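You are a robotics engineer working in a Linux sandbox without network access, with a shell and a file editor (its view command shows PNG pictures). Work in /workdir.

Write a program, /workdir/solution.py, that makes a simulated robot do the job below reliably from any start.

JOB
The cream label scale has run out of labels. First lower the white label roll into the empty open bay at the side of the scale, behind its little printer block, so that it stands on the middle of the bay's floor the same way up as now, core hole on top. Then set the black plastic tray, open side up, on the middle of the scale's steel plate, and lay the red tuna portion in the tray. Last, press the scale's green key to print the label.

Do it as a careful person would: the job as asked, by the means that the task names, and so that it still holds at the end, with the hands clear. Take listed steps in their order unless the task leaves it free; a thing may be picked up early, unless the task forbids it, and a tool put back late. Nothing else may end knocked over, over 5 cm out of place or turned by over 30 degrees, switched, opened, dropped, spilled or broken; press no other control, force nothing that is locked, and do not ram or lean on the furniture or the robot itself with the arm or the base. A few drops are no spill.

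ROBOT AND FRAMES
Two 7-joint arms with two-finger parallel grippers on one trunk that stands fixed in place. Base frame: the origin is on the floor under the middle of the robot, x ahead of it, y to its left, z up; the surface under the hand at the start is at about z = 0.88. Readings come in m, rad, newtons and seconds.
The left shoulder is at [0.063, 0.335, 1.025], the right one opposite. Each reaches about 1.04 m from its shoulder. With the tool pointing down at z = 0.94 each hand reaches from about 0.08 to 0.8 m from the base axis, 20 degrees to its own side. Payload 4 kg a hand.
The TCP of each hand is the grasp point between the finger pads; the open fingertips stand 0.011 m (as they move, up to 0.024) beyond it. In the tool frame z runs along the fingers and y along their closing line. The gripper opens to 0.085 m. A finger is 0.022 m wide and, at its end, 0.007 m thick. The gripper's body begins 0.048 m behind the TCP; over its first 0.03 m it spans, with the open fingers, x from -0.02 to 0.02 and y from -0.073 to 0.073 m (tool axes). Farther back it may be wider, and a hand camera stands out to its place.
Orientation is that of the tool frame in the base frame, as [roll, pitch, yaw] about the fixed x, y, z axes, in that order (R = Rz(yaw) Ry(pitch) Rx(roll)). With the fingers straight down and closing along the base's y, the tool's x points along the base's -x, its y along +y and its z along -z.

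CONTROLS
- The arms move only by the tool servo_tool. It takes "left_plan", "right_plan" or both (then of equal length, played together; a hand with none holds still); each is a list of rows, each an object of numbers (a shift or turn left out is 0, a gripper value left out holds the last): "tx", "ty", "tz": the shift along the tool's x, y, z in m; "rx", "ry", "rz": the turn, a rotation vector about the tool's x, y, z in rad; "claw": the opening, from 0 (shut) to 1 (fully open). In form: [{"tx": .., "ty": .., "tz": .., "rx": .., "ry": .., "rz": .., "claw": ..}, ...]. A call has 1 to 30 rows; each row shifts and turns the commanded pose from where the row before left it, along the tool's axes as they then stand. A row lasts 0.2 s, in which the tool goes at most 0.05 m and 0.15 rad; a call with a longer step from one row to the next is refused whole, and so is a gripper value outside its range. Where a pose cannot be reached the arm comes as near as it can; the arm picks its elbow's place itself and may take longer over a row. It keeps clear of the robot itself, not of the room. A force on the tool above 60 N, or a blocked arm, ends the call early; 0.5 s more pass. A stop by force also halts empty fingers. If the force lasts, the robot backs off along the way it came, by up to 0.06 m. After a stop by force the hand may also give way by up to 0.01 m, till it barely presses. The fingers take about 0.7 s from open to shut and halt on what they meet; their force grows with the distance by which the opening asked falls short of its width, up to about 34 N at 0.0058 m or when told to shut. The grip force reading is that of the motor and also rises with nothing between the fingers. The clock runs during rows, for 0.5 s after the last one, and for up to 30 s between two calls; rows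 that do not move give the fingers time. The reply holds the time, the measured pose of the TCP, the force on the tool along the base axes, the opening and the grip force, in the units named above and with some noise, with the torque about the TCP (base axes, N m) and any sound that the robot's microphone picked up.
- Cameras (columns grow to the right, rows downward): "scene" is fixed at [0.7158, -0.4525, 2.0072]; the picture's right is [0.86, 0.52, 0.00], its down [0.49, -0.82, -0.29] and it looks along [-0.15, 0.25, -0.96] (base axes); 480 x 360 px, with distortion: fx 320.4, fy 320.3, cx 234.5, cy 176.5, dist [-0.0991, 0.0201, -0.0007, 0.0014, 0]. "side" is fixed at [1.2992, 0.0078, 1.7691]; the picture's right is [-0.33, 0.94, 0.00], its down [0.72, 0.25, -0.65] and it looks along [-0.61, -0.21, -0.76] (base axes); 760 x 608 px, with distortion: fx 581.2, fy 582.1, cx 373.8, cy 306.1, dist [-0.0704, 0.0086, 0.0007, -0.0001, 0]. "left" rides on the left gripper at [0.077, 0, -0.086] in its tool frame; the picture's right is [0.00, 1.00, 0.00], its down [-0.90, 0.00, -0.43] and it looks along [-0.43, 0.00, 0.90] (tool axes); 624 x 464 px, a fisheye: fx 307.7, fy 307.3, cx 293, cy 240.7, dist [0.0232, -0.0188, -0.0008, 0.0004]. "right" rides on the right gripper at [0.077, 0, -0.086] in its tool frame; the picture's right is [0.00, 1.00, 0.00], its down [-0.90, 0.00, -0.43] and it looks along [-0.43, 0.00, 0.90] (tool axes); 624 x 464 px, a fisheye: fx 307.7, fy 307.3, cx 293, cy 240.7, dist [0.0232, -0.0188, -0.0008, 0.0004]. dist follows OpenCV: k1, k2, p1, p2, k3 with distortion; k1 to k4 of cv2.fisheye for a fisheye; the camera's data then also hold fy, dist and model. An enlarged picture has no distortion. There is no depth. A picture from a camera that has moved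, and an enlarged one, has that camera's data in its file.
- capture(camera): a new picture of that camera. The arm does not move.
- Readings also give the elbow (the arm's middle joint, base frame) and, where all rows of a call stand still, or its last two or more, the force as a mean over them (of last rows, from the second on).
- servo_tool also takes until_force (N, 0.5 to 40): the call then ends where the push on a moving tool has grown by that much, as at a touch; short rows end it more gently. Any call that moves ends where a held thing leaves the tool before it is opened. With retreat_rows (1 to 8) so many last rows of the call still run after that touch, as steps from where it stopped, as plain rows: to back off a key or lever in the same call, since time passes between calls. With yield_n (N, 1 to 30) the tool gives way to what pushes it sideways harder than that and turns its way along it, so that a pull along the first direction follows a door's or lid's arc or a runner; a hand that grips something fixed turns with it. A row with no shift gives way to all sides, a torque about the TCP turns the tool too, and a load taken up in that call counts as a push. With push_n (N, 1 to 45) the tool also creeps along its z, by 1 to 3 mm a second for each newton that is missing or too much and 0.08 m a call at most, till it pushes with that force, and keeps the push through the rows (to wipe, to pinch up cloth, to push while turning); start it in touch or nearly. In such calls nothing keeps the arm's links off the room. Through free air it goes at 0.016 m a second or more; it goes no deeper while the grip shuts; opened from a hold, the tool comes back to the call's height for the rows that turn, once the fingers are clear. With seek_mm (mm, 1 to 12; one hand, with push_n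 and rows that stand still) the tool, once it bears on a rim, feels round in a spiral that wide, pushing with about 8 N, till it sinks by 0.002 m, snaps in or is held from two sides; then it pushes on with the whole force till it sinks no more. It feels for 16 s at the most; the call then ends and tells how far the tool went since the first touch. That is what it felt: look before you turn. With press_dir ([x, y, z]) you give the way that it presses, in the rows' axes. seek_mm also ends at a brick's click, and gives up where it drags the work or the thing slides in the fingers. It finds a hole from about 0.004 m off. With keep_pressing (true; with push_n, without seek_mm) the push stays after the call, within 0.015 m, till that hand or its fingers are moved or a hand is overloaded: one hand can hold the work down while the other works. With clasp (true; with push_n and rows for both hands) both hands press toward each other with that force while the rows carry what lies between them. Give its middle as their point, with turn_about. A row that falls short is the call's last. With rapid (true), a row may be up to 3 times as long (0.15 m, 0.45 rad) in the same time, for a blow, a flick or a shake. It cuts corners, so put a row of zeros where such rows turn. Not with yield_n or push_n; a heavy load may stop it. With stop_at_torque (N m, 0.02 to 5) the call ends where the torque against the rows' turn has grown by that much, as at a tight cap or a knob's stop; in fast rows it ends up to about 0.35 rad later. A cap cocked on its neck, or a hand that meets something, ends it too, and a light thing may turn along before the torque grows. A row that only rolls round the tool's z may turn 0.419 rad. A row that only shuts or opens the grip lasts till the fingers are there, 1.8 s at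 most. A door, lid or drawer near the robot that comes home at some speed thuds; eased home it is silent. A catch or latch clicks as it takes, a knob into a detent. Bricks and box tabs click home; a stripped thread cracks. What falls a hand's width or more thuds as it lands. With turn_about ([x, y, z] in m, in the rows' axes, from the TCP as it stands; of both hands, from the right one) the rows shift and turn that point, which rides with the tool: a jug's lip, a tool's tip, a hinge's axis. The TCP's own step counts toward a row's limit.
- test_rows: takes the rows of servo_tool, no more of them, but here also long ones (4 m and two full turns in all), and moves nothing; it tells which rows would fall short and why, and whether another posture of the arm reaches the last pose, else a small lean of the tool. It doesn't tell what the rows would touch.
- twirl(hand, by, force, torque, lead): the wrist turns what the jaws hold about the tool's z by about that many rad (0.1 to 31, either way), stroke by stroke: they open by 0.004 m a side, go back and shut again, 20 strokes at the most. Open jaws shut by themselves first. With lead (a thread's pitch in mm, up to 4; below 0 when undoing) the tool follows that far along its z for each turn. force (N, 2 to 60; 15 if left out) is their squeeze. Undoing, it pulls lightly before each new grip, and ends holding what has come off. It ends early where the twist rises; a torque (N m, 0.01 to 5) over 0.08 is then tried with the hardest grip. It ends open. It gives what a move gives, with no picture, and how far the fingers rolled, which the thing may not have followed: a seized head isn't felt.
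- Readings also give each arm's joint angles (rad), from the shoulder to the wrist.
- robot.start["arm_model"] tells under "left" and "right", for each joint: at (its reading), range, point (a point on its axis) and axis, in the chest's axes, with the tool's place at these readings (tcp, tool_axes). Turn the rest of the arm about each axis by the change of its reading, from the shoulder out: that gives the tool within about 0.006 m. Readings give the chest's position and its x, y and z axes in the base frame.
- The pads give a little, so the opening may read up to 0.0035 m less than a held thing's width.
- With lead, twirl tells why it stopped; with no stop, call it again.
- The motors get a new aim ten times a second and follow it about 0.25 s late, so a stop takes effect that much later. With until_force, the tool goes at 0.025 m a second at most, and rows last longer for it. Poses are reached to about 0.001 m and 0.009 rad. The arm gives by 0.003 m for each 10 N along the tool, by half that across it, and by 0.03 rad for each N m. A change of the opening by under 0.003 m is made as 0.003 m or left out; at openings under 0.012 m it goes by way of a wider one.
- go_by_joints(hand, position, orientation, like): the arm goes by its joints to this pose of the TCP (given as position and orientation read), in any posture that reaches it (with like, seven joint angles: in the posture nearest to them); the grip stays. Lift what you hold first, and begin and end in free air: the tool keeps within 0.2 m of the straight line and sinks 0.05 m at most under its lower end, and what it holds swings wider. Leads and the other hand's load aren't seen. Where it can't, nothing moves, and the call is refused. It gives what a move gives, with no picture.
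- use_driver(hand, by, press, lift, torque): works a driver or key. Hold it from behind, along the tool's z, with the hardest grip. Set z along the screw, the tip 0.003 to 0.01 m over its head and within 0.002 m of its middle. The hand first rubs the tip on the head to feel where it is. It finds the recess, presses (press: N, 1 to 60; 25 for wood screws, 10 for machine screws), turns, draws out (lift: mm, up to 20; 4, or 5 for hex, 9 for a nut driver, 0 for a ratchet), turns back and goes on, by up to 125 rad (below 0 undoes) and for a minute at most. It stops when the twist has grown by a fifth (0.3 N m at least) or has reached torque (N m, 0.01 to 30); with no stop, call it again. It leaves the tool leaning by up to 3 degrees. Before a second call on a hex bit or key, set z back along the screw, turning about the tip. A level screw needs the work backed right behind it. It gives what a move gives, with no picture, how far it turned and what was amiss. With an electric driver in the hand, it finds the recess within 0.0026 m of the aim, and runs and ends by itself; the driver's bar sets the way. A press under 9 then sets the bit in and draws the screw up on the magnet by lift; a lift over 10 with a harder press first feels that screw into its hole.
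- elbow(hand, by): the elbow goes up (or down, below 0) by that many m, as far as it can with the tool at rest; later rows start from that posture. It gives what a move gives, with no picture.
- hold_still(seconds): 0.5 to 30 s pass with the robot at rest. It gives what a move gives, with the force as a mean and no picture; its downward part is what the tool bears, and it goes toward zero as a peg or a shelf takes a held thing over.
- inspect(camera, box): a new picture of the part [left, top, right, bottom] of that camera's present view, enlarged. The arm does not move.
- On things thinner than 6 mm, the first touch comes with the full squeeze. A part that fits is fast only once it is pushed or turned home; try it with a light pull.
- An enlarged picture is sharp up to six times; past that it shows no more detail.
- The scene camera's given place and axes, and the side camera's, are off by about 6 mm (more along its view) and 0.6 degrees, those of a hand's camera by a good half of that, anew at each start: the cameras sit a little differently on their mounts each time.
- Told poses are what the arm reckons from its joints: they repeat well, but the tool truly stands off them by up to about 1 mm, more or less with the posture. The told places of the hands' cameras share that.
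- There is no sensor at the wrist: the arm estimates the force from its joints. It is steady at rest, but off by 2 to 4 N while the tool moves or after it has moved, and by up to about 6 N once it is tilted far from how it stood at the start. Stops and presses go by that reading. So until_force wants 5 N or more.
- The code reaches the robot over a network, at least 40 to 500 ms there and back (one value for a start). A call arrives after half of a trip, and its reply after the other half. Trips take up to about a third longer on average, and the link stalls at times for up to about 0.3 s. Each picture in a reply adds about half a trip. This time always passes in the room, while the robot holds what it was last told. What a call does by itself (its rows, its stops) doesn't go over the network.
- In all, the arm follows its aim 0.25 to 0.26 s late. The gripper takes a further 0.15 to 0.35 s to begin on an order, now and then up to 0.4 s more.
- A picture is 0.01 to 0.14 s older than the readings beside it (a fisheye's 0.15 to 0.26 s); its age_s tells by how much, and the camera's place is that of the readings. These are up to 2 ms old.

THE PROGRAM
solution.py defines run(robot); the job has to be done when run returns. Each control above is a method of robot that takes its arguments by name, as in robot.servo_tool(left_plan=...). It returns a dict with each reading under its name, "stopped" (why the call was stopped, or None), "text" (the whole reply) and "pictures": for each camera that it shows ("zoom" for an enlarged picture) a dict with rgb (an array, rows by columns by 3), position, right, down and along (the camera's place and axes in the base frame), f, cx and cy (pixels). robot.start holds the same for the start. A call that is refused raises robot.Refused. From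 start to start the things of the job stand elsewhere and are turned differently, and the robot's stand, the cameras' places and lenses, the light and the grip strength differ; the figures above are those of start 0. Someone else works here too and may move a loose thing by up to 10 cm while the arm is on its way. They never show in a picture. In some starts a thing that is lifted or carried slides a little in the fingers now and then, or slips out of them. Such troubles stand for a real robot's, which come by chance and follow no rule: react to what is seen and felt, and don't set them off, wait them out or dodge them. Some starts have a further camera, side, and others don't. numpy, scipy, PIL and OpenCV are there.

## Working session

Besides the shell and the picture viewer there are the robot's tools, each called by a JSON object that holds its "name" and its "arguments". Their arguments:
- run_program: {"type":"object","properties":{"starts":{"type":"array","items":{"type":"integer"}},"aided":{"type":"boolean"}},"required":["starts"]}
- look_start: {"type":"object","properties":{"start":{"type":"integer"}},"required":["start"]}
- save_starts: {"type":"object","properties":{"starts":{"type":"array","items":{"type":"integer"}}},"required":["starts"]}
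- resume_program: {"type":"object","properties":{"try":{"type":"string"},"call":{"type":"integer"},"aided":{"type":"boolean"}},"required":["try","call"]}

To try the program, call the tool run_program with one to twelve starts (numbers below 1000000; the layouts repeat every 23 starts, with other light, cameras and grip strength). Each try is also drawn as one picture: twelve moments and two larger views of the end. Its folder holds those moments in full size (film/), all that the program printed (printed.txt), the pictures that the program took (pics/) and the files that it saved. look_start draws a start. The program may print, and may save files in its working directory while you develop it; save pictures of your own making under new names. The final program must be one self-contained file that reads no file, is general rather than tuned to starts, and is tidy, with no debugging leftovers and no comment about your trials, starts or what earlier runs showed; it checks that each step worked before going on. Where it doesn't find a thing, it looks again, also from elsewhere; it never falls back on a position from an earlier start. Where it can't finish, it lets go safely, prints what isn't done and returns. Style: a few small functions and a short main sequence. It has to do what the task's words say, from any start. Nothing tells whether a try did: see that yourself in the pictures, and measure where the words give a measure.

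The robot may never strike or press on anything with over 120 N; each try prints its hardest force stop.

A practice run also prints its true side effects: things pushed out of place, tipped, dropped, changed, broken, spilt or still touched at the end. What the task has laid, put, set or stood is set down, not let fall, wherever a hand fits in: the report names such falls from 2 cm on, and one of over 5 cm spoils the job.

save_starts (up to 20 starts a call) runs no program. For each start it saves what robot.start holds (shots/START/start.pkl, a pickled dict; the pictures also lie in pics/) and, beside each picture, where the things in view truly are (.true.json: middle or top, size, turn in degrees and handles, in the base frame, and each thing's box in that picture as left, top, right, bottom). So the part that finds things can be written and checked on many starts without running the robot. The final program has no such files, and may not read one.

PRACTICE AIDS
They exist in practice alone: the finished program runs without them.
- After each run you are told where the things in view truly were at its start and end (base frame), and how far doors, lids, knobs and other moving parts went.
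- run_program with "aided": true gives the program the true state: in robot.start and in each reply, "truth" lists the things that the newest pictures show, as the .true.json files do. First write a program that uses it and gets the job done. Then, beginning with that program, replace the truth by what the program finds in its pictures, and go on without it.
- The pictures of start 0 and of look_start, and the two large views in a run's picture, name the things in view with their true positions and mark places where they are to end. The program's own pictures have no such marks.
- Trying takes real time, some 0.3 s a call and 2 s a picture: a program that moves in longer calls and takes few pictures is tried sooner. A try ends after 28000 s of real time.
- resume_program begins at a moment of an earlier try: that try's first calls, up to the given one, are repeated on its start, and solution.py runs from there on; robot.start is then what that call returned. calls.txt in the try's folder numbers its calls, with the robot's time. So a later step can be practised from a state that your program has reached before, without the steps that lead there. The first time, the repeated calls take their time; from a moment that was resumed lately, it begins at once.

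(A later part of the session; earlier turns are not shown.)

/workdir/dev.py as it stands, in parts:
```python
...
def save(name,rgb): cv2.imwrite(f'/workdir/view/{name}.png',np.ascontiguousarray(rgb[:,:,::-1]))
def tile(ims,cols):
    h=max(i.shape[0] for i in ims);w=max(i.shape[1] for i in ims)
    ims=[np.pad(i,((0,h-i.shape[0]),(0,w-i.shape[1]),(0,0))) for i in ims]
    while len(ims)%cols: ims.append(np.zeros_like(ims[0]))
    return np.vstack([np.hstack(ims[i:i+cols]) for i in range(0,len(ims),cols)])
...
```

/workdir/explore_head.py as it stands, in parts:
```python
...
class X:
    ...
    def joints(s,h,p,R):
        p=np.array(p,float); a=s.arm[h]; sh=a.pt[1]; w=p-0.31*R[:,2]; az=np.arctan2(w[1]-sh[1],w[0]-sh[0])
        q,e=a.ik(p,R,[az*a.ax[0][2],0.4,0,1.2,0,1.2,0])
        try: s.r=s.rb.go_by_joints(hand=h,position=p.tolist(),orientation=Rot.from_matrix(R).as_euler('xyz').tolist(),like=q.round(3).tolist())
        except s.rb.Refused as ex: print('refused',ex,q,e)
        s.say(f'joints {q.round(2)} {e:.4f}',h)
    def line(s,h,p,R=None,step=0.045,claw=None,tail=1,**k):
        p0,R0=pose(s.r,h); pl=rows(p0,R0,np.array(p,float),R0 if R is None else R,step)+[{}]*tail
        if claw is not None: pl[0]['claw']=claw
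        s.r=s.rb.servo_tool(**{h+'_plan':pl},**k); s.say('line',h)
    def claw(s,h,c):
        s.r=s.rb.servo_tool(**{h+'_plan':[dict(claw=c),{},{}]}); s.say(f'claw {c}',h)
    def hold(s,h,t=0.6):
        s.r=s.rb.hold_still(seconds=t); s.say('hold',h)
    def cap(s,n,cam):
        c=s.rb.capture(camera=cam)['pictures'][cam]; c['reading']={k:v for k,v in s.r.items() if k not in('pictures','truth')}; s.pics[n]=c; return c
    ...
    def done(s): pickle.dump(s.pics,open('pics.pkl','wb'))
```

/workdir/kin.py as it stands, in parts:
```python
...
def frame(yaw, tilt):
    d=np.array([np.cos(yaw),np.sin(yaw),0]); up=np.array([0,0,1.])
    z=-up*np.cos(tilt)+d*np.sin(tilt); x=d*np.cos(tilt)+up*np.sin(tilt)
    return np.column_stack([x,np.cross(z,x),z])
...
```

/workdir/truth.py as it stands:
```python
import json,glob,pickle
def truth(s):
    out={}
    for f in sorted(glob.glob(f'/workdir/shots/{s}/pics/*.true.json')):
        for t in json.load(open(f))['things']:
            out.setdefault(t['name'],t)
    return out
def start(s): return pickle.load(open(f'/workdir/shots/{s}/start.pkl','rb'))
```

View /workdir/view/sv1.png

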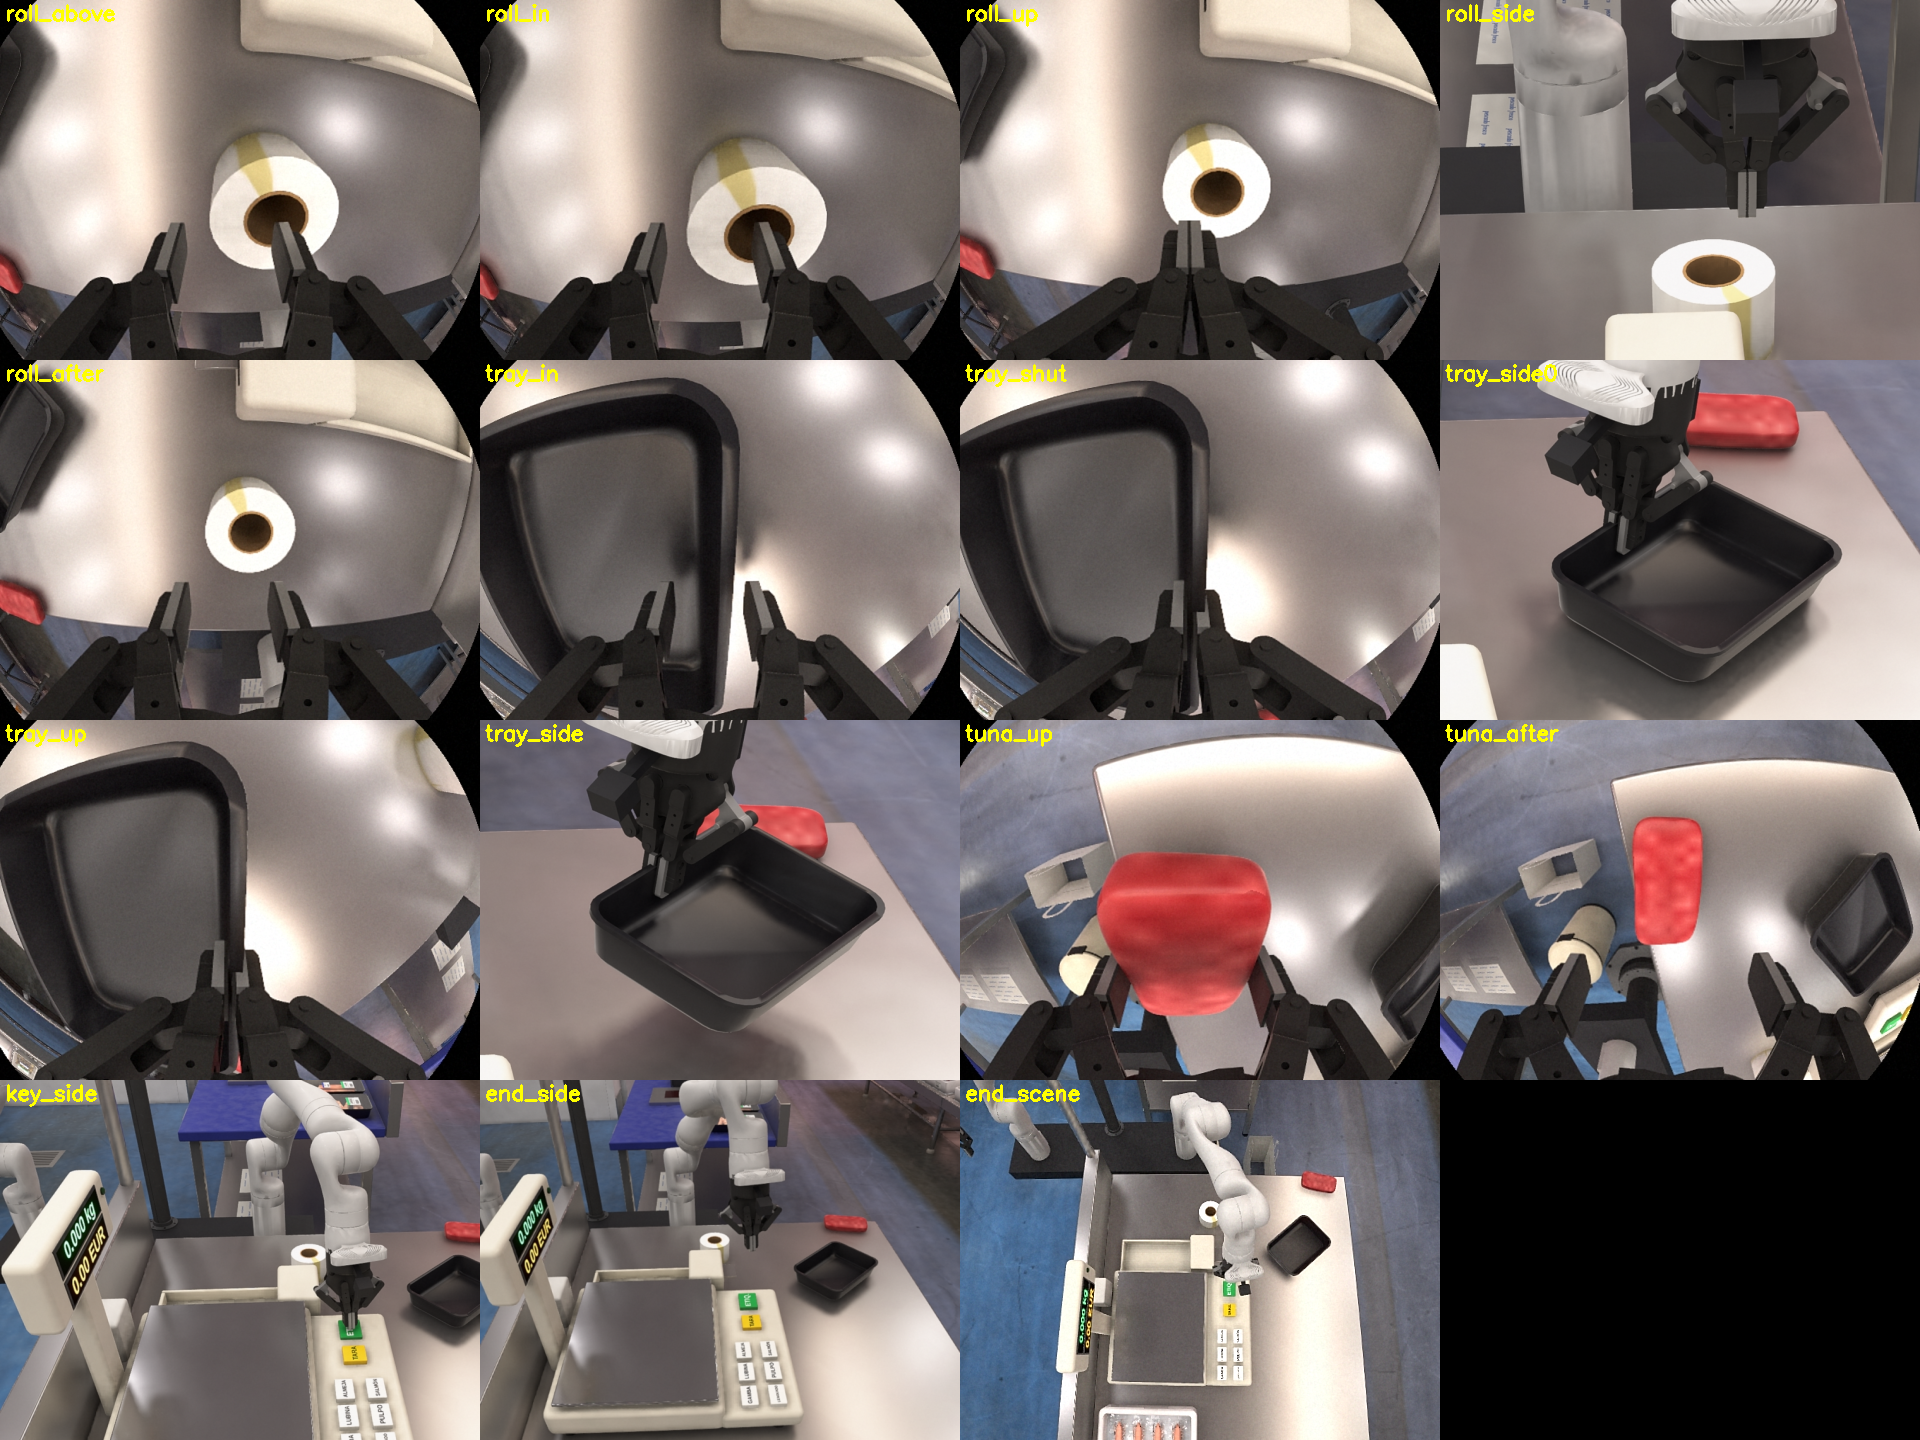

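```bash
cd /workdir; cat explore_head.py > solution.py; cat >> solution.py <<'E'
def tr(x,n):
    print([t for t in x.rb.capture(camera='scene')['truth'] if n==t['name']])
def run(robot):
    x=X(robot); h='left'
    hard=robot.start['left_position'][0]>0.39
    x.joints('right',(0.35,-0.35,1.2),frame(0,0.2))
    if not hard:
        roll=np.array([0.431,0.42,0.0]); R=frame(0,0)
        x.joints(h,roll+[0,0,1.05],R)
        x.line(h,roll+[0,0,0.965]); x.cap('roll_above',h)
        x.line(h,roll+[0,0,0.915],step=0.005,until_force=6); x.cap('roll_in',h)
        x.claw(h,0); x.hold(h)
        x.line(h,roll+[0,0,1.0]); x.hold(h); x.cap('roll_up',h); tr(x,'label roll')
        x.line(h,roll+[0,0,0.93]); x.line(h,roll+[0,0,0.905],step=0.004,until_force=6); x.hold(h)
        x.claw(h,1); x.line(h,roll+[0,0,1.05]); x.cap('roll_after',h); tr(x,'label roll')
    tu=np.array([0.288,0.838,0]); R=frame(np.radians(80),0.0)
    x.joints(h,tu+[0,0,1.03],R); x.claw(h,1)
    x.line(h,tu+[0,0,0.94]); x.line(h,tu+[0,0,0.901],step=0.005,until_force=6)
    for w in ((0.070,0.0665,0.063,0.0595,0.056,0.052,0) if hard else (0.068,0.064,0.060)):
        x.claw(h,w/0.085)
    x.line(h,tu+[0,0,0.96]); x.hold(h); x.cap('tuna_up',h); tr(x,'tuna portion')
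    x.line(h,tu+[0.1,-0.1,0.96]); x.line(h,tu+[0,0,0.96]); x.hold(h); tr(x,'tuna portion')
    x.line(h,tu+[0,0,0.925]);x.line(h,tu+[0,0,0.895],step=0.004,until_force=6); x.hold(h); x.claw(h,1); x.line(h,tu+[0,0,1.0]); x.cap('tuna_after',h)
    x.done()
E
```

```text
(no output)
```

{"name": "run_program", "arguments": {"starts": [3,26], "aided": true}}

```text
start 3: the program ran to its end; ended at 66 s after 40 calls; force stops 1, the hardest at 60 N; side effects: label roll was dropped, not set down; picture: runs/006_start3/film.png
truly, at the start (base frame, m): label roll middle [0.431, 0.42, 0.91], turned -161.0 degrees; label roll bay top [0.593, 0.26, 0.892], turned 180.0 degrees; food tray middle [0.544, 0.738, 0.902], turned -49.0 degrees; label scale plate top [0.83, 0.27, 0.985], turned 180.0 degrees; tuna portion middle [0.288, 0.838, 0.894], turned -100.0 degrees; label scale print key middle [0.705, 0.49, 0.946], slid to -0.0 (shut 0.0, open 0.005)
truly, at the end (base frame, m): label roll middle [0.431, 0.431, 0.91], turned -161.0 degrees; label roll bay top [0.593, 0.26, 0.892], turned 180.0 degrees; food tray middle [0.544, 0.738, 0.902], turned -49.0 degrees; label scale plate top [0.83, 0.27, 0.985], turned 180.0 degrees; tuna portion middle [0.288, 0.838, 0.894], turned -100.0 degrees; label scale print key middle [0.705, 0.49, 0.946], slid to -0.0 (shut 0.0, open 0.005)
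truly, parts that move: label scale print key slides from 0 (shut) to 5 (open) mm: -0 at the start, -0 to -0 on the way, -0 at the end; label scale tare key slides from 0 (shut) to 5 (open) mm: -0 at the start, -0 to -0 on the way, -0 at the end; label scale pan slides from -3 (shut) to 9 (open) mm: -0 at the start, -0 to -0 on the way, -0 at the end; label scale clam key slides from 0 (shut) to 5 (open) mm: -0 at the start, -0 to -0 on the way, -0 at the end; label scale salmon key slides from 0 (shut) to 5 (open) mm: -0 at the start, -0 to -0 on the way, -0 at the end
stops so far: 1, the hardest at 60 N']
[{'name': 'tuna portion', 'centre': [0.287, 0.837, 0.951], 'size': [0.131, 0.067, 0.028], 'yaw': -100.0, 'tilt': 0, 'foot_top_z': [0.937, 0.965]}]
line left t 53.6 [0.3885, 0.7374, 0.9607] [-3.138, 0.0, 1.395] F [0.1, -0.6, 0.2] None T [0.0, 0.01, -0.1] gap 0.0619 7.0 q [-0.876, 0.574, 0.031, 1.347, -0.016, 1.223, -0.489] None ['stops so far: 1, the hardest at 60 N']
line left t 55.5 [0.2877, 0.8387, 0.9592] [-3.14, 0.002, 1.396] F [2.2, 0.7, -0.4] None T [-0.02, 0.09, -0.17] gap 0.0619 6.9 q [-1.121, 0.654, 0.059, 1.206, -0.037, 1.285, -0.218] None ['stops so far: 1, the hardest at 60 N']
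hold left t 56.8 [0.288, 0.8385, 0.9593] [-3.14, 0.002, 1.396] F [2.3, 0.7, -0.3] [2.24, 0.75, -0.35] T [-0.01, 0.09, -0.16] gap 0.0619 6.3 q [-1.121, 0.654, 0.059, 1.206, -0.037, 1.285, -0.218] None ['stops so far: 1, the hardest at 60 N']
[{'name': 'tuna portion', 'centre': [0.287, 0.838, 0.951], 'size': [0.131, 0.067, 0.028], 'yaw': -100.0, 'tilt': 0, 'foot_top_z': [0.937, 0.965]}]
line left t 58.1 [0.2874, 0.8381, 0.9238] [-3.14, 0.002, 1.396] F [0.7, 0.3, 1.2] None T [-0.03, 0.0, -0.1] gap 0.0619 6.4 q [-1.119, 0.682, 0.061, 1.271, -0.04, 1.192, -0.215] None ['stops so far: 1, the hardest at 60 N']
line left t 60.6 [0.2881, 0.8388, 0.9018] [-3.14, -0.001, 1.396] F [1.7, 0.3, 2.5] None T [-0.11, 0.01, 0.09] gap 0.0619 6.7 q [-1.115, 0.703, 0.063, 1.309, -0.044, 1.129, -0.215] stopped in row 9 (left hand): the force on the tool changed by as much as was asked; the commanded pose now lies on the row's line, as far along as the tool got ['stops so far: 1, the hardest at 60 N', "stopped in row 9 (left hand): the force on the tool changed by as much as was asked; the commanded pose now lies on the row's line, as far along as the tool got"]
hold left t 61.9 [0.2881, 0.8388, 0.9018] [-3.14, -0.001, 1.396] F [1.7, 0.3, 2.4] [1.68, 0.28, 2.39] T [-0.09, 0.01, 0.07] gap 0.0619 6.6 q [-1.115, 0.703, 0.063, 1.309, -0.044, 1.129, -0.215] None ['stops so far: 1, the hardest at 60 N']
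claw 1 left t 63.8 [0.2881, 0.8388, 0.9018] [-3.14, -0.001, 1.396] F [1.7, 0.1, 2.8] [1.65, 0.08, 2.66] T [-0.1, 0.0, 0.07] gap 0.0853 0.1 q [-1.115, 0.703, 0.063, 1.309, -0.044, 1.129, -0.215] None ['stops so far: 1, the hardest at 60 N']
line left t 65.3 [0.2881, 0.8378, 1.0006] [-3.14, -0.001, 1.396] F [0.9, 0.4, 1.8] None T [-0.19, -0.12, -0.26] gap 0.0853 0.0 q [-1.11, 0.625, 0.079, 1.124, -0.044, 1.393, -0.215] None ['stops so far: 1, the hardest at 60 N']

start 26: the program ran to its end; ended at 49 s after 26 calls; force stops 0; side effects: portion tuna broken; picture: runs/006_start26/film.png
truly, at the start (base frame, m): label roll middle [0.431, 0.42, 0.91], turned -161.0 degrees; label roll bay top [0.593, 0.26, 0.892], turned 180.0 degrees; food tray middle [0.544, 0.738, 0.902], turned -49.0 degrees; label scale plate top [0.83, 0.27, 0.985], turned 180.0 degrees; tuna portion middle [0.288, 0.838, 0.894], turned -100.0 degrees; label scale print key middle [0.705, 0.49, 0.946], slid to -0.0 (shut 0.0, open 0.005)
truly, at the end (base frame, m): label roll middle [0.431, 0.42, 0.91], turned -161.0 degrees; label roll bay top [0.593, 0.26, 0.892], turned 180.0 degrees; food tray middle [0.544, 0.738, 0.902], turned -49.0 degrees; label scale plate top [0.83, 0.27, 0.985], turned 180.0 degrees; tuna portion middle [0.287, 0.837, 0.894], turned -100.0 degrees; label scale print key middle [0.705, 0.49, 0.946], slid to -0.0 (shut 0.0, open 0.005)
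truly, parts that move: label scale print key slides from 0 (shut) to 5 (open) mm: -0 at the start, -0 to -0 on the way, -0 at the end
.138, 0.0, 1.398] F [-0.3, 0.0, -2.7] None T [0.12, -0.31, 0.12] gap 0.0413 35.1 q [-1.112, 0.651, 0.07, 1.222, -0.042, 1.271, -0.218] None []
hold left t 34.6 [0.2875, 0.8372, 0.9563] [-3.138, -0.002, 1.398] F [-0.3, 0.0, -2.7] [-0.28, 0.04, -2.72] T [0.13, -0.31, 0.13] gap 0.0413 35.9 q [-1.112, 0.651, 0.07, 1.222, -0.042, 1.269, -0.216] None []
[{'name': 'tuna portion', 'centre': [0.287, 0.836, 0.944], 'size': [0.131, 0.067, 0.028], 'yaw': -100.0, 'tilt': 0, 'foot_top_z': [0.93, 0.958]}]
line left t 37.1 [0.3878, 0.7379, 0.9605] [-3.141, 0.002, 1.396] F [-1.0, 0.0, -3.2] None T [-0.01, -0.31, 0.09] gap 0.0413 35.4 q [-0.883, 0.574, 0.024, 1.347, -0.016, 1.222, -0.487] None []
line left t 38.8 [0.2879, 0.8384, 0.9601] [-3.141, 0.0, 1.396] F [0.3, 0.2, -1.3] None T [0.01, -0.12, -0.04] gap 0.0413 35.1 q [-1.122, 0.653, 0.054, 1.206, -0.035, 1.285, -0.22] None []
hold left t 40.2 [0.288, 0.8385, 0.9599] [-3.141, 0.002, 1.396] F [0.1, 0.5, -1.2] [0.13, 0.4, -1.21] T [0.03, -0.13, -0.09] gap 0.0408 35.2 q [-1.124, 0.654, 0.054, 1.204, -0.035, 1.285, -0.22] None []
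[{'name': 'tuna portion', 'centre': [0.288, 0.837, 0.947], 'size': [0.131, 0.067, 0.028], 'yaw': -100.0, 'tilt': 0, 'foot_top_z': [0.933, 0.962]}]
line left t 41.7 [0.2878, 0.8381, 0.9241] [-3.141, 0.002, 1.396] F [0.9, 0.9, -1.9] None T [0.06, -0.01, 0.41] gap 0.0408 35.3 q [-1.122, 0.682, 0.056, 1.271, -0.038, 1.192, -0.216] None []
line left t 43.9 [0.2878, 0.8385, 0.9063] [-3.141, 0.0, 1.396] F [1.9, -0.5, -1.3] None T [0.37, 0.19, 0.28] gap 0.0413 35.5 q [-1.119, 0.7, 0.059, 1.3, -0.04, 1.143, -0.215] stopped in row 8 (left hand): the force on the tool changed by as much as was asked; the commanded pose now lies on the row's line, as far along as the tool got ["stopped in row 8 (left hand): the force on the tool changed by as much as was asked; the commanded pose now lies on the row's line, as far along as the tool got"]
hold left t 45.3 [0.2879, 0.8386, 0.9063] [-3.14, 0.0, 1.396] F [2.0, -0.2, -1.6] [1.83, -0.84, -0.66] T [0.31, 0.17, 0.26] gap 0.0413 35.2 q [-1.119, 0.7, 0.059, 1.3, -0.04, 1.143, -0.215] None []
claw 1 left t 47.2 [0.2878, 0.8386, 0.9064] [-3.14, 0.0, 1.396] F [1.9, -0.6, -0.3] [1.8, -0.59, -0.36] T [0.35, 0.18, 0.24] gap 0.0852 0.0 q [-1.119, 0.7, 0.059, 1.299, -0.04, 1.145, -0.216] None []
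line left t 48.8 [0.2882, 0.8372, 1.0004] [-3.14, 0.0, 1.396] F [0.0, -0.6, 0.9] None T [0.18, -0.1, 0.15] gap 0.0852 0.1 q [-1.112, 0.627, 0.073, 1.124, -0.042, 1.395, -0.218] None []
```

```bash
cd /workdir; sed 's/ q \[[^]]*\]//; s/T \[[^]]*\]//; s/\[.stop.*//' runs/006_start3/printed.txt | cut -c1-250 | head -28; sed 's/ q \[[^]]*\]//; s/T \[[^]]*\]//' runs/006_start26/printed.txt | cut -c1-250 | head -14; python3 - <<'E'
from dev import *
ims=[]
for r in('006_start3','006_start26'):
    P=pickle.load(open(f'runs/{r}/pics.pkl','rb'))
    for n in P:
        im=cv2.resize(P[n]['rgb'],(480,360),interpolation=cv2.INTER_AREA); cv2.putText(im,n,(5,20),0,0.7,(255,255,0),2); ims.append(im)
save('sv1',tile(ims,4))
E
```

```text
joints [-0.11 -0.19 -0.02  1.55 -0.02  1.58  0.1 ] 0.0000 right t 7.5 [0.3497, -0.3501, 1.2004] [3.138, -0.199, 0.004] F [-0.1, 2.4, 1.4] None  gap 0.0853 0.0 None []
joints [-0.29  0.19 -0.06  1.64  0.01  1.32  0.23] 0.0000 left t 16.4 [0.4307, 0.4202, 1.0499] [3.138, 0.002, 0.0] F [2.8, 0.2, 3.7] None  gap 0.0853 0.1 None []
line left t 17.6 [0.4317, 0.4202, 0.9654] [3.138, 0.002, 0.0] F [1.5, -0.8, 4.9] None  gap 0.0853 0.2 None []
line left t 21.0 [0.43, 0.42, 0.9146] [3.138, 0.002, 0.0] F [0.5, 0.7, 2.2] None  gap 0.0853 0.0 None []
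claw 0 left t 23.0 [0.4304, 0.4199, 0.9154] [3.14, 0.0, 0.0] F [1.2, 1.0, 3.7] [0.25, 0.46, 3.81]  gap 0.0801 37.2 None []
hold left t 24.3 [0.4305, 0.42, 0.9154] [3.14, 0.0, 0.0] F [0.5, 1.2, 6.4] [0.83, 0.55, 5.26]  gap 0.0801 37.0 None []
line left t 25.8 [0.4308, 0.4196, 0.9994] [3.138, 0.0, 0.0] F [1.4, -1.4, 2.8] None  gap 0.0684 1.1 stopped in row 3 (left hand): the held thing left the tool; the commanded pose is now the measured one 
hold left t 27.1 [0.4308, 0.4196, 0.9994] [3.138, 0.0, 0.0] F [1.6, -1.3, 2.6] [1.65, -1.3, 2.59]  gap 0.0 30.5 None []
[{'name': 'label roll', 'centre': [0.431, 0.426, 0.91], 'size': [0.08, 0.08, 0.06], 'yaw': -161.0, 'tilt': 0, 'foot_top_z': [0.88, 0.94]}]
line left t 28.8 [0.431, 0.4196, 0.9641] [3.138, 0.004, 0.0] F [-0.8, -0.7, 5.4] None  gap 0.0099 0.1 stopped in row 3 (left hand): the force on the tool passed its limit at 60 N (the readings are from after the stop); the commanded pose is now the m
line left t 30.0 [0.431, 0.42, 0.9641] [3.138, 0.005, 0.0] F [-0.9, -0.3, 3.7] None  gap 0.006 0.1 stopped in row 2 (left hand): the force on the tool changed by as much as was asked; the commanded pose now lies on the row's line, as far along as the
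hold left t 31.3 [0.431, 0.42, 0.9642] [3.138, 0.005, 0.0] F [-1.5, -0.3, 6.1] [-1.04, -0.26, 3.94]  gap 0.006 0.1 None 
claw 1 left t 33.4 [0.4309, 0.4198, 0.9642] [3.137, 0.005, 0.0] F [-1.1, -0.4, 3.2] [-1.07, -0.38, 3.36]  gap 0.0853 0.1 None 
line left t 34.7 [0.431, 0.4199, 1.0499] [3.136, 0.003, 0.0] F [1.3, 0.1, 2.1] None  gap 0.0853 0.0 None 
[{'name': 'label roll', 'centre': [0.431, 0.431, 0.91], 'size': [0.08, 0.08, 0.06], 'yaw': -161.0, 'tilt': 0, 'foot_top_z': [0.88, 0.94]}]
joints [-1.12  0.62  0.05  1.05 -0.03  1.48 -0.22] 0.0000 left t 38.3 [0.2883, 0.838, 1.0298] [-3.139, 0.003, 1.398] F [2.1, 0.1, 4.1] None  gap 0.0853 0.0 None 
claw 1 left t 39.6 [0.2883, 0.838, 1.0299] [-3.138, 0.002, 1.396] F [1.9, 0.0, 4.4] [1.95, 0.04, 4.42]  gap 0.0853 0.0 None 
line left t 40.9 [0.2878, 0.8382, 0.9396] [-3.138, 0.003, 1.396] F [0.8, -1.7, 2.9] None  gap 0.0853 0.1 None 
line left t 43.4 [0.2876, 0.8384, 0.9012] [-3.138, 0.002, 1.396] F [0.4, -0.5, 1.2] None  gap 0.0853 0.0 None 
claw 0.8 left t 45.6 [0.2876, 0.8385, 0.9014] [-3.138, 0.002, 1.396] F [0.5, -0.5, 1.2] [0.45, -0.48, 1.19]  gap 0.0684 0.0 None 
claw 0.7529411764705882 left t 47.0 [0.2879, 0.8384, 0.9016] [-3.139, 0.002, 1.396] F [0.2, -0.7, 1.0] [0.43, -0.66, 1.05]  gap 0.0647 1.2 None 
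claw 0.7058823529411764 left t 48.8 [0.2878, 0.8383, 0.902] [-3.139, 0.002, 1.396] F [0.0, -0.5, 2.1] [0.12, -0.66, 1.62]  gap 0.0619 7.1 None 
line left t 50.1 [0.288, 0.8379, 0.9594] [-3.139, 0.002, 1.396] F [2.5, 0.3, -0.4] None  gap 0.0619 6.5 None 
hold left t 51.4 [0.288, 0.8379, 0.9595] [-3.139, 0.002, 1.396] F [2.5, 0.3, -0.4] [2.48, 0.34, -0.38]  gap 0.0619 6.9 None 
[{'name': 'tuna portion', 'centre': [0.287, 0.837, 0.951], 'size': [0.131, 0.067, 0.028], 'yaw': -100.0, 'tilt': 0, 'foot_top_z': [0.937, 0.965]}]
line left t 53.6 [0.3885, 0.7374, 0.9607] [-3.138, 0.0, 1.395] F [0.1, -0.6, 0.2] None  gap 0.0619 7.0 None 
line left t 55.5 [0.2877, 0.8387, 0.9592] [-3.14, 0.002, 1.396] F [2.2, 0.7, -0.4] None  gap 0.0619 6.9 None 
hold left t 56.8 [0.288, 0.8385, 0.9593] [-3.14, 0.002, 1.396] F [2.3, 0.7, -0.3] [2.24, 0.75, -0.35]  gap 0.0619 6.3 None 
joints [-0.11 -0.19 -0.01  1.55 -0.02  1.58  0.1 ] 0.0000 right t 7.6 [0.35, -0.3503, 1.2001] [3.136, -0.201, 0.002] F [-2.3, -0.2, -0.3] None  gap 0.0852 0.0 None []
joints [-1.13  0.62  0.05  1.04 -0.03  1.48 -0.23] 0.0000 left t 15.6 [0.288, 0.8384, 1.0301] [-3.14, 0.002, 1.396] F [1.3, 0.6, -2.9] None  gap 0.0852 0.1 None []
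claw 1 left t 16.9 [0.2881, 0.8383, 1.0299] [-3.138, 0.002, 1.396] F [1.2, 0.6, -2.9] [1.25, 0.59, -2.87]  gap 0.0852 0.1 None []
line left t 18.3 [0.288, 0.8372, 0.9396] [-3.138, 0.002, 1.396] F [1.7, 0.4, -2.0] None  gap 0.0852 0.0 None []
line left t 20.8 [0.2886, 0.8386, 0.9016] [-3.138, 0.002, 1.396] F [1.2, -1.1, 1.9] None  gap 0.0852 0.0 None []
claw 0.823529411764706 left t 22.6 [0.2885, 0.8386, 0.9016] [-3.138, 0.002, 1.396] F [1.0, -1.2, 1.9] [1.06, -1.13, 1.87]  gap 0.0703 0.1 None []
claw 0.7823529411764706 left t 23.9 [0.2885, 0.8386, 0.9016] [-3.138, 0.002, 1.396] F [1.1, -1.1, 1.8] [1.06, -1.14, 1.87]  gap 0.0665 0.1 None []
claw 0.7411764705882352 left t 25.2 [0.2885, 0.8386, 0.9018] [-3.138, 0.002, 1.396] F [1.0, -1.0, 2.4] [1.06, -1.13, 2.12]  gap 0.0641 1.7 None []
claw 0.7 left t 27.0 [0.2885, 0.8386, 0.9025] [-3.14, 0.0, 1.396] F [1.3, -0.9, 3.0] [1.25, -0.97, 2.59]  gap 0.0619 7.1 None []
claw 0.6588235294117647 left t 28.5 [0.2884, 0.8387, 0.903] [-3.14, 0.0, 1.396] F [1.5, -0.7, 3.5] [0.97, -0.99, 4.03]  gap 0.0605 17.2 None []
claw 0.6117647058823529 left t 30.1 [0.2884, 0.8389, 0.9037] [-3.14, -0.002, 1.395] F [1.4, -0.7, 4.0] [0.72, -0.88, 4.54]  gap 0.0569 19.8 None []
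claw 0.0 left t 31.9 [0.2886, 0.839, 0.9058] [-3.138, -0.003, 1.4] F [-1.0, -2.2, 7.0] [0.31, -1.91, 6.29]  gap 0.0451 36.8 None []
line left t 33.3 [0.2875, 0.8371, 0.9565] [-3.138, 0.0, 1.398] F [-0.3, 0.0, -2.7] None  gap 0.0413 35.1 None []
hold left t 34.6 [0.2875, 0.8372, 0.9563] [-3.138, -0.002, 1.398] F [-0.3, 0.0, -2.7] [-0.28, 0.04, -2.72]  gap 0.0413 35.9 None []
```

View /workdir/view/sv1.png

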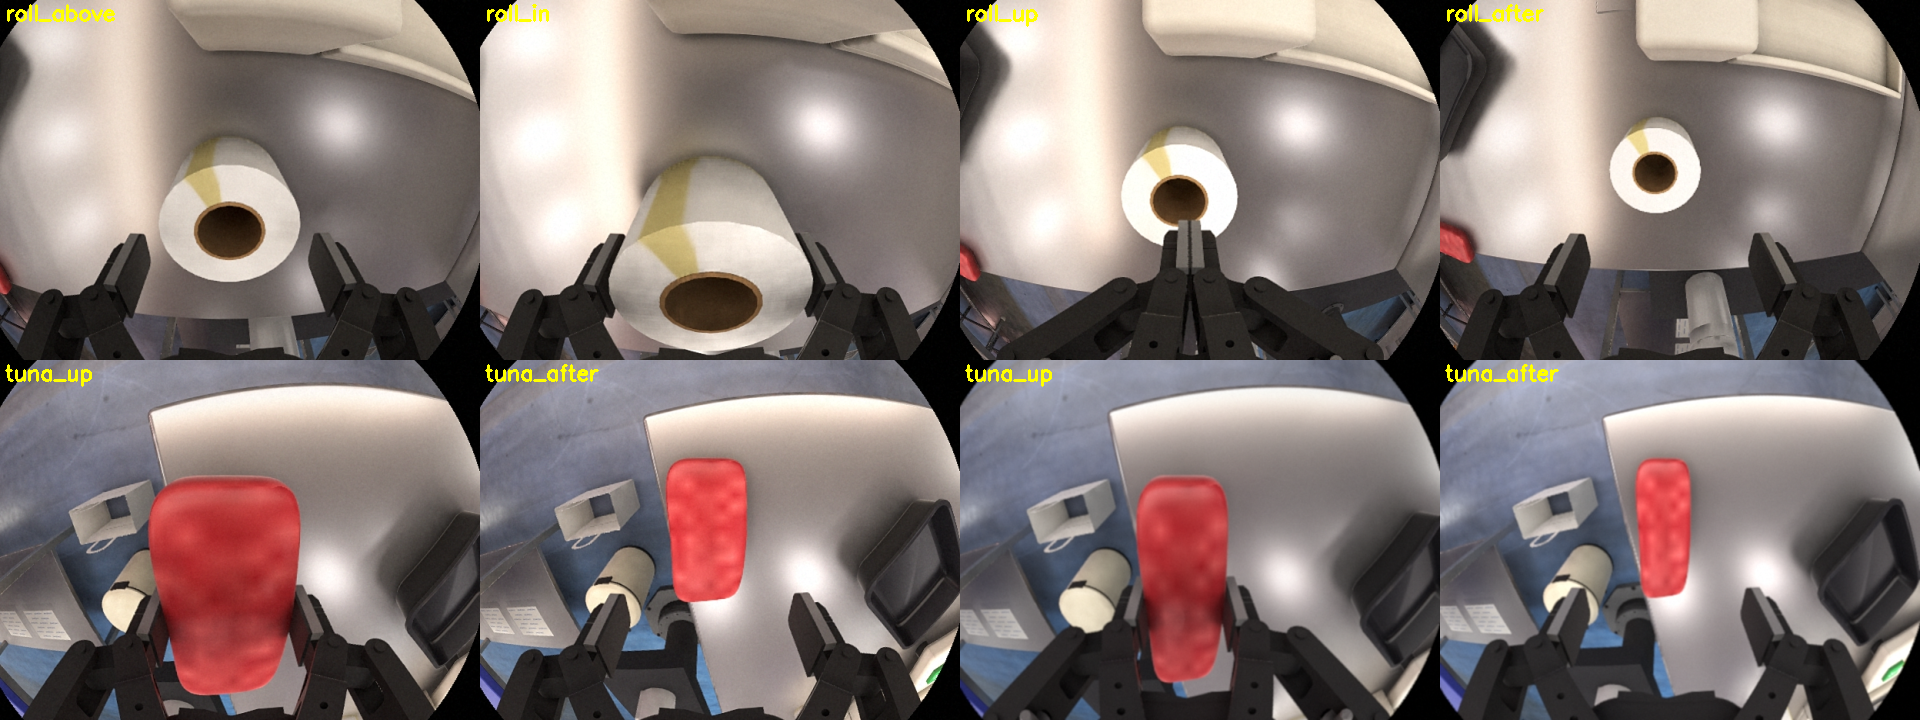

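```bash
cd /workdir; cat explore_head.py > solution.py; cat >> solution.py <<'E'
def tr(x,n):
    t=[t for t in x.rb.capture(camera='left')['truth'] if n==t['name']][0]; print('   ',t['centre'],t['tilt']); return np.array(t['centre'])*[1,1,0]
def say(s,n,h):
    r=s.r; print(n[:8],r['time'],r[h+'_position'],r[h+'_contact_force'],r[h+'_finger_gap'],r[h+'_grip_force'],(r['stopped'] or '')[:60],[l for l in r['text'].split('\n') if 'heard' in l])
X.say=say
def run(robot):
    x=X(robot); h='left'
    x.joints('right',(0.35,-0.35,1.2),frame(0,0.2))
    roll=np.array([0.431,0.42,0.0]); R=frame(0,0)
    x.joints(h,roll+[0,0,1.05],R)
    for i in range(3):
        roll=tr(x,'label roll')
        x.line(h,roll+[0,0,0.965],R)
        x.line(h,roll+[0,0,0.915],step=0.005,until_force=6)
        x.claw(h,0)
        x.line(h,roll+[0,0,1.0],step=0.015); tr(x,'label roll')
        if not x.r['stopped']:
            x.line(h,roll+[0,0.15,1.0],step=0.03)
        if not x.r['stopped']:
            x.line(h,roll+[0,0.0,1.0],step=0.03); tr(x,'label roll')
        if not x.r['stopped']:
            x.line(h,roll+[0,0,0.905],step=0.005,until_force=6)
        x.claw(h,1); x.line(h,roll+[0,0,1.05])
E
```

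```text
(no output)
```

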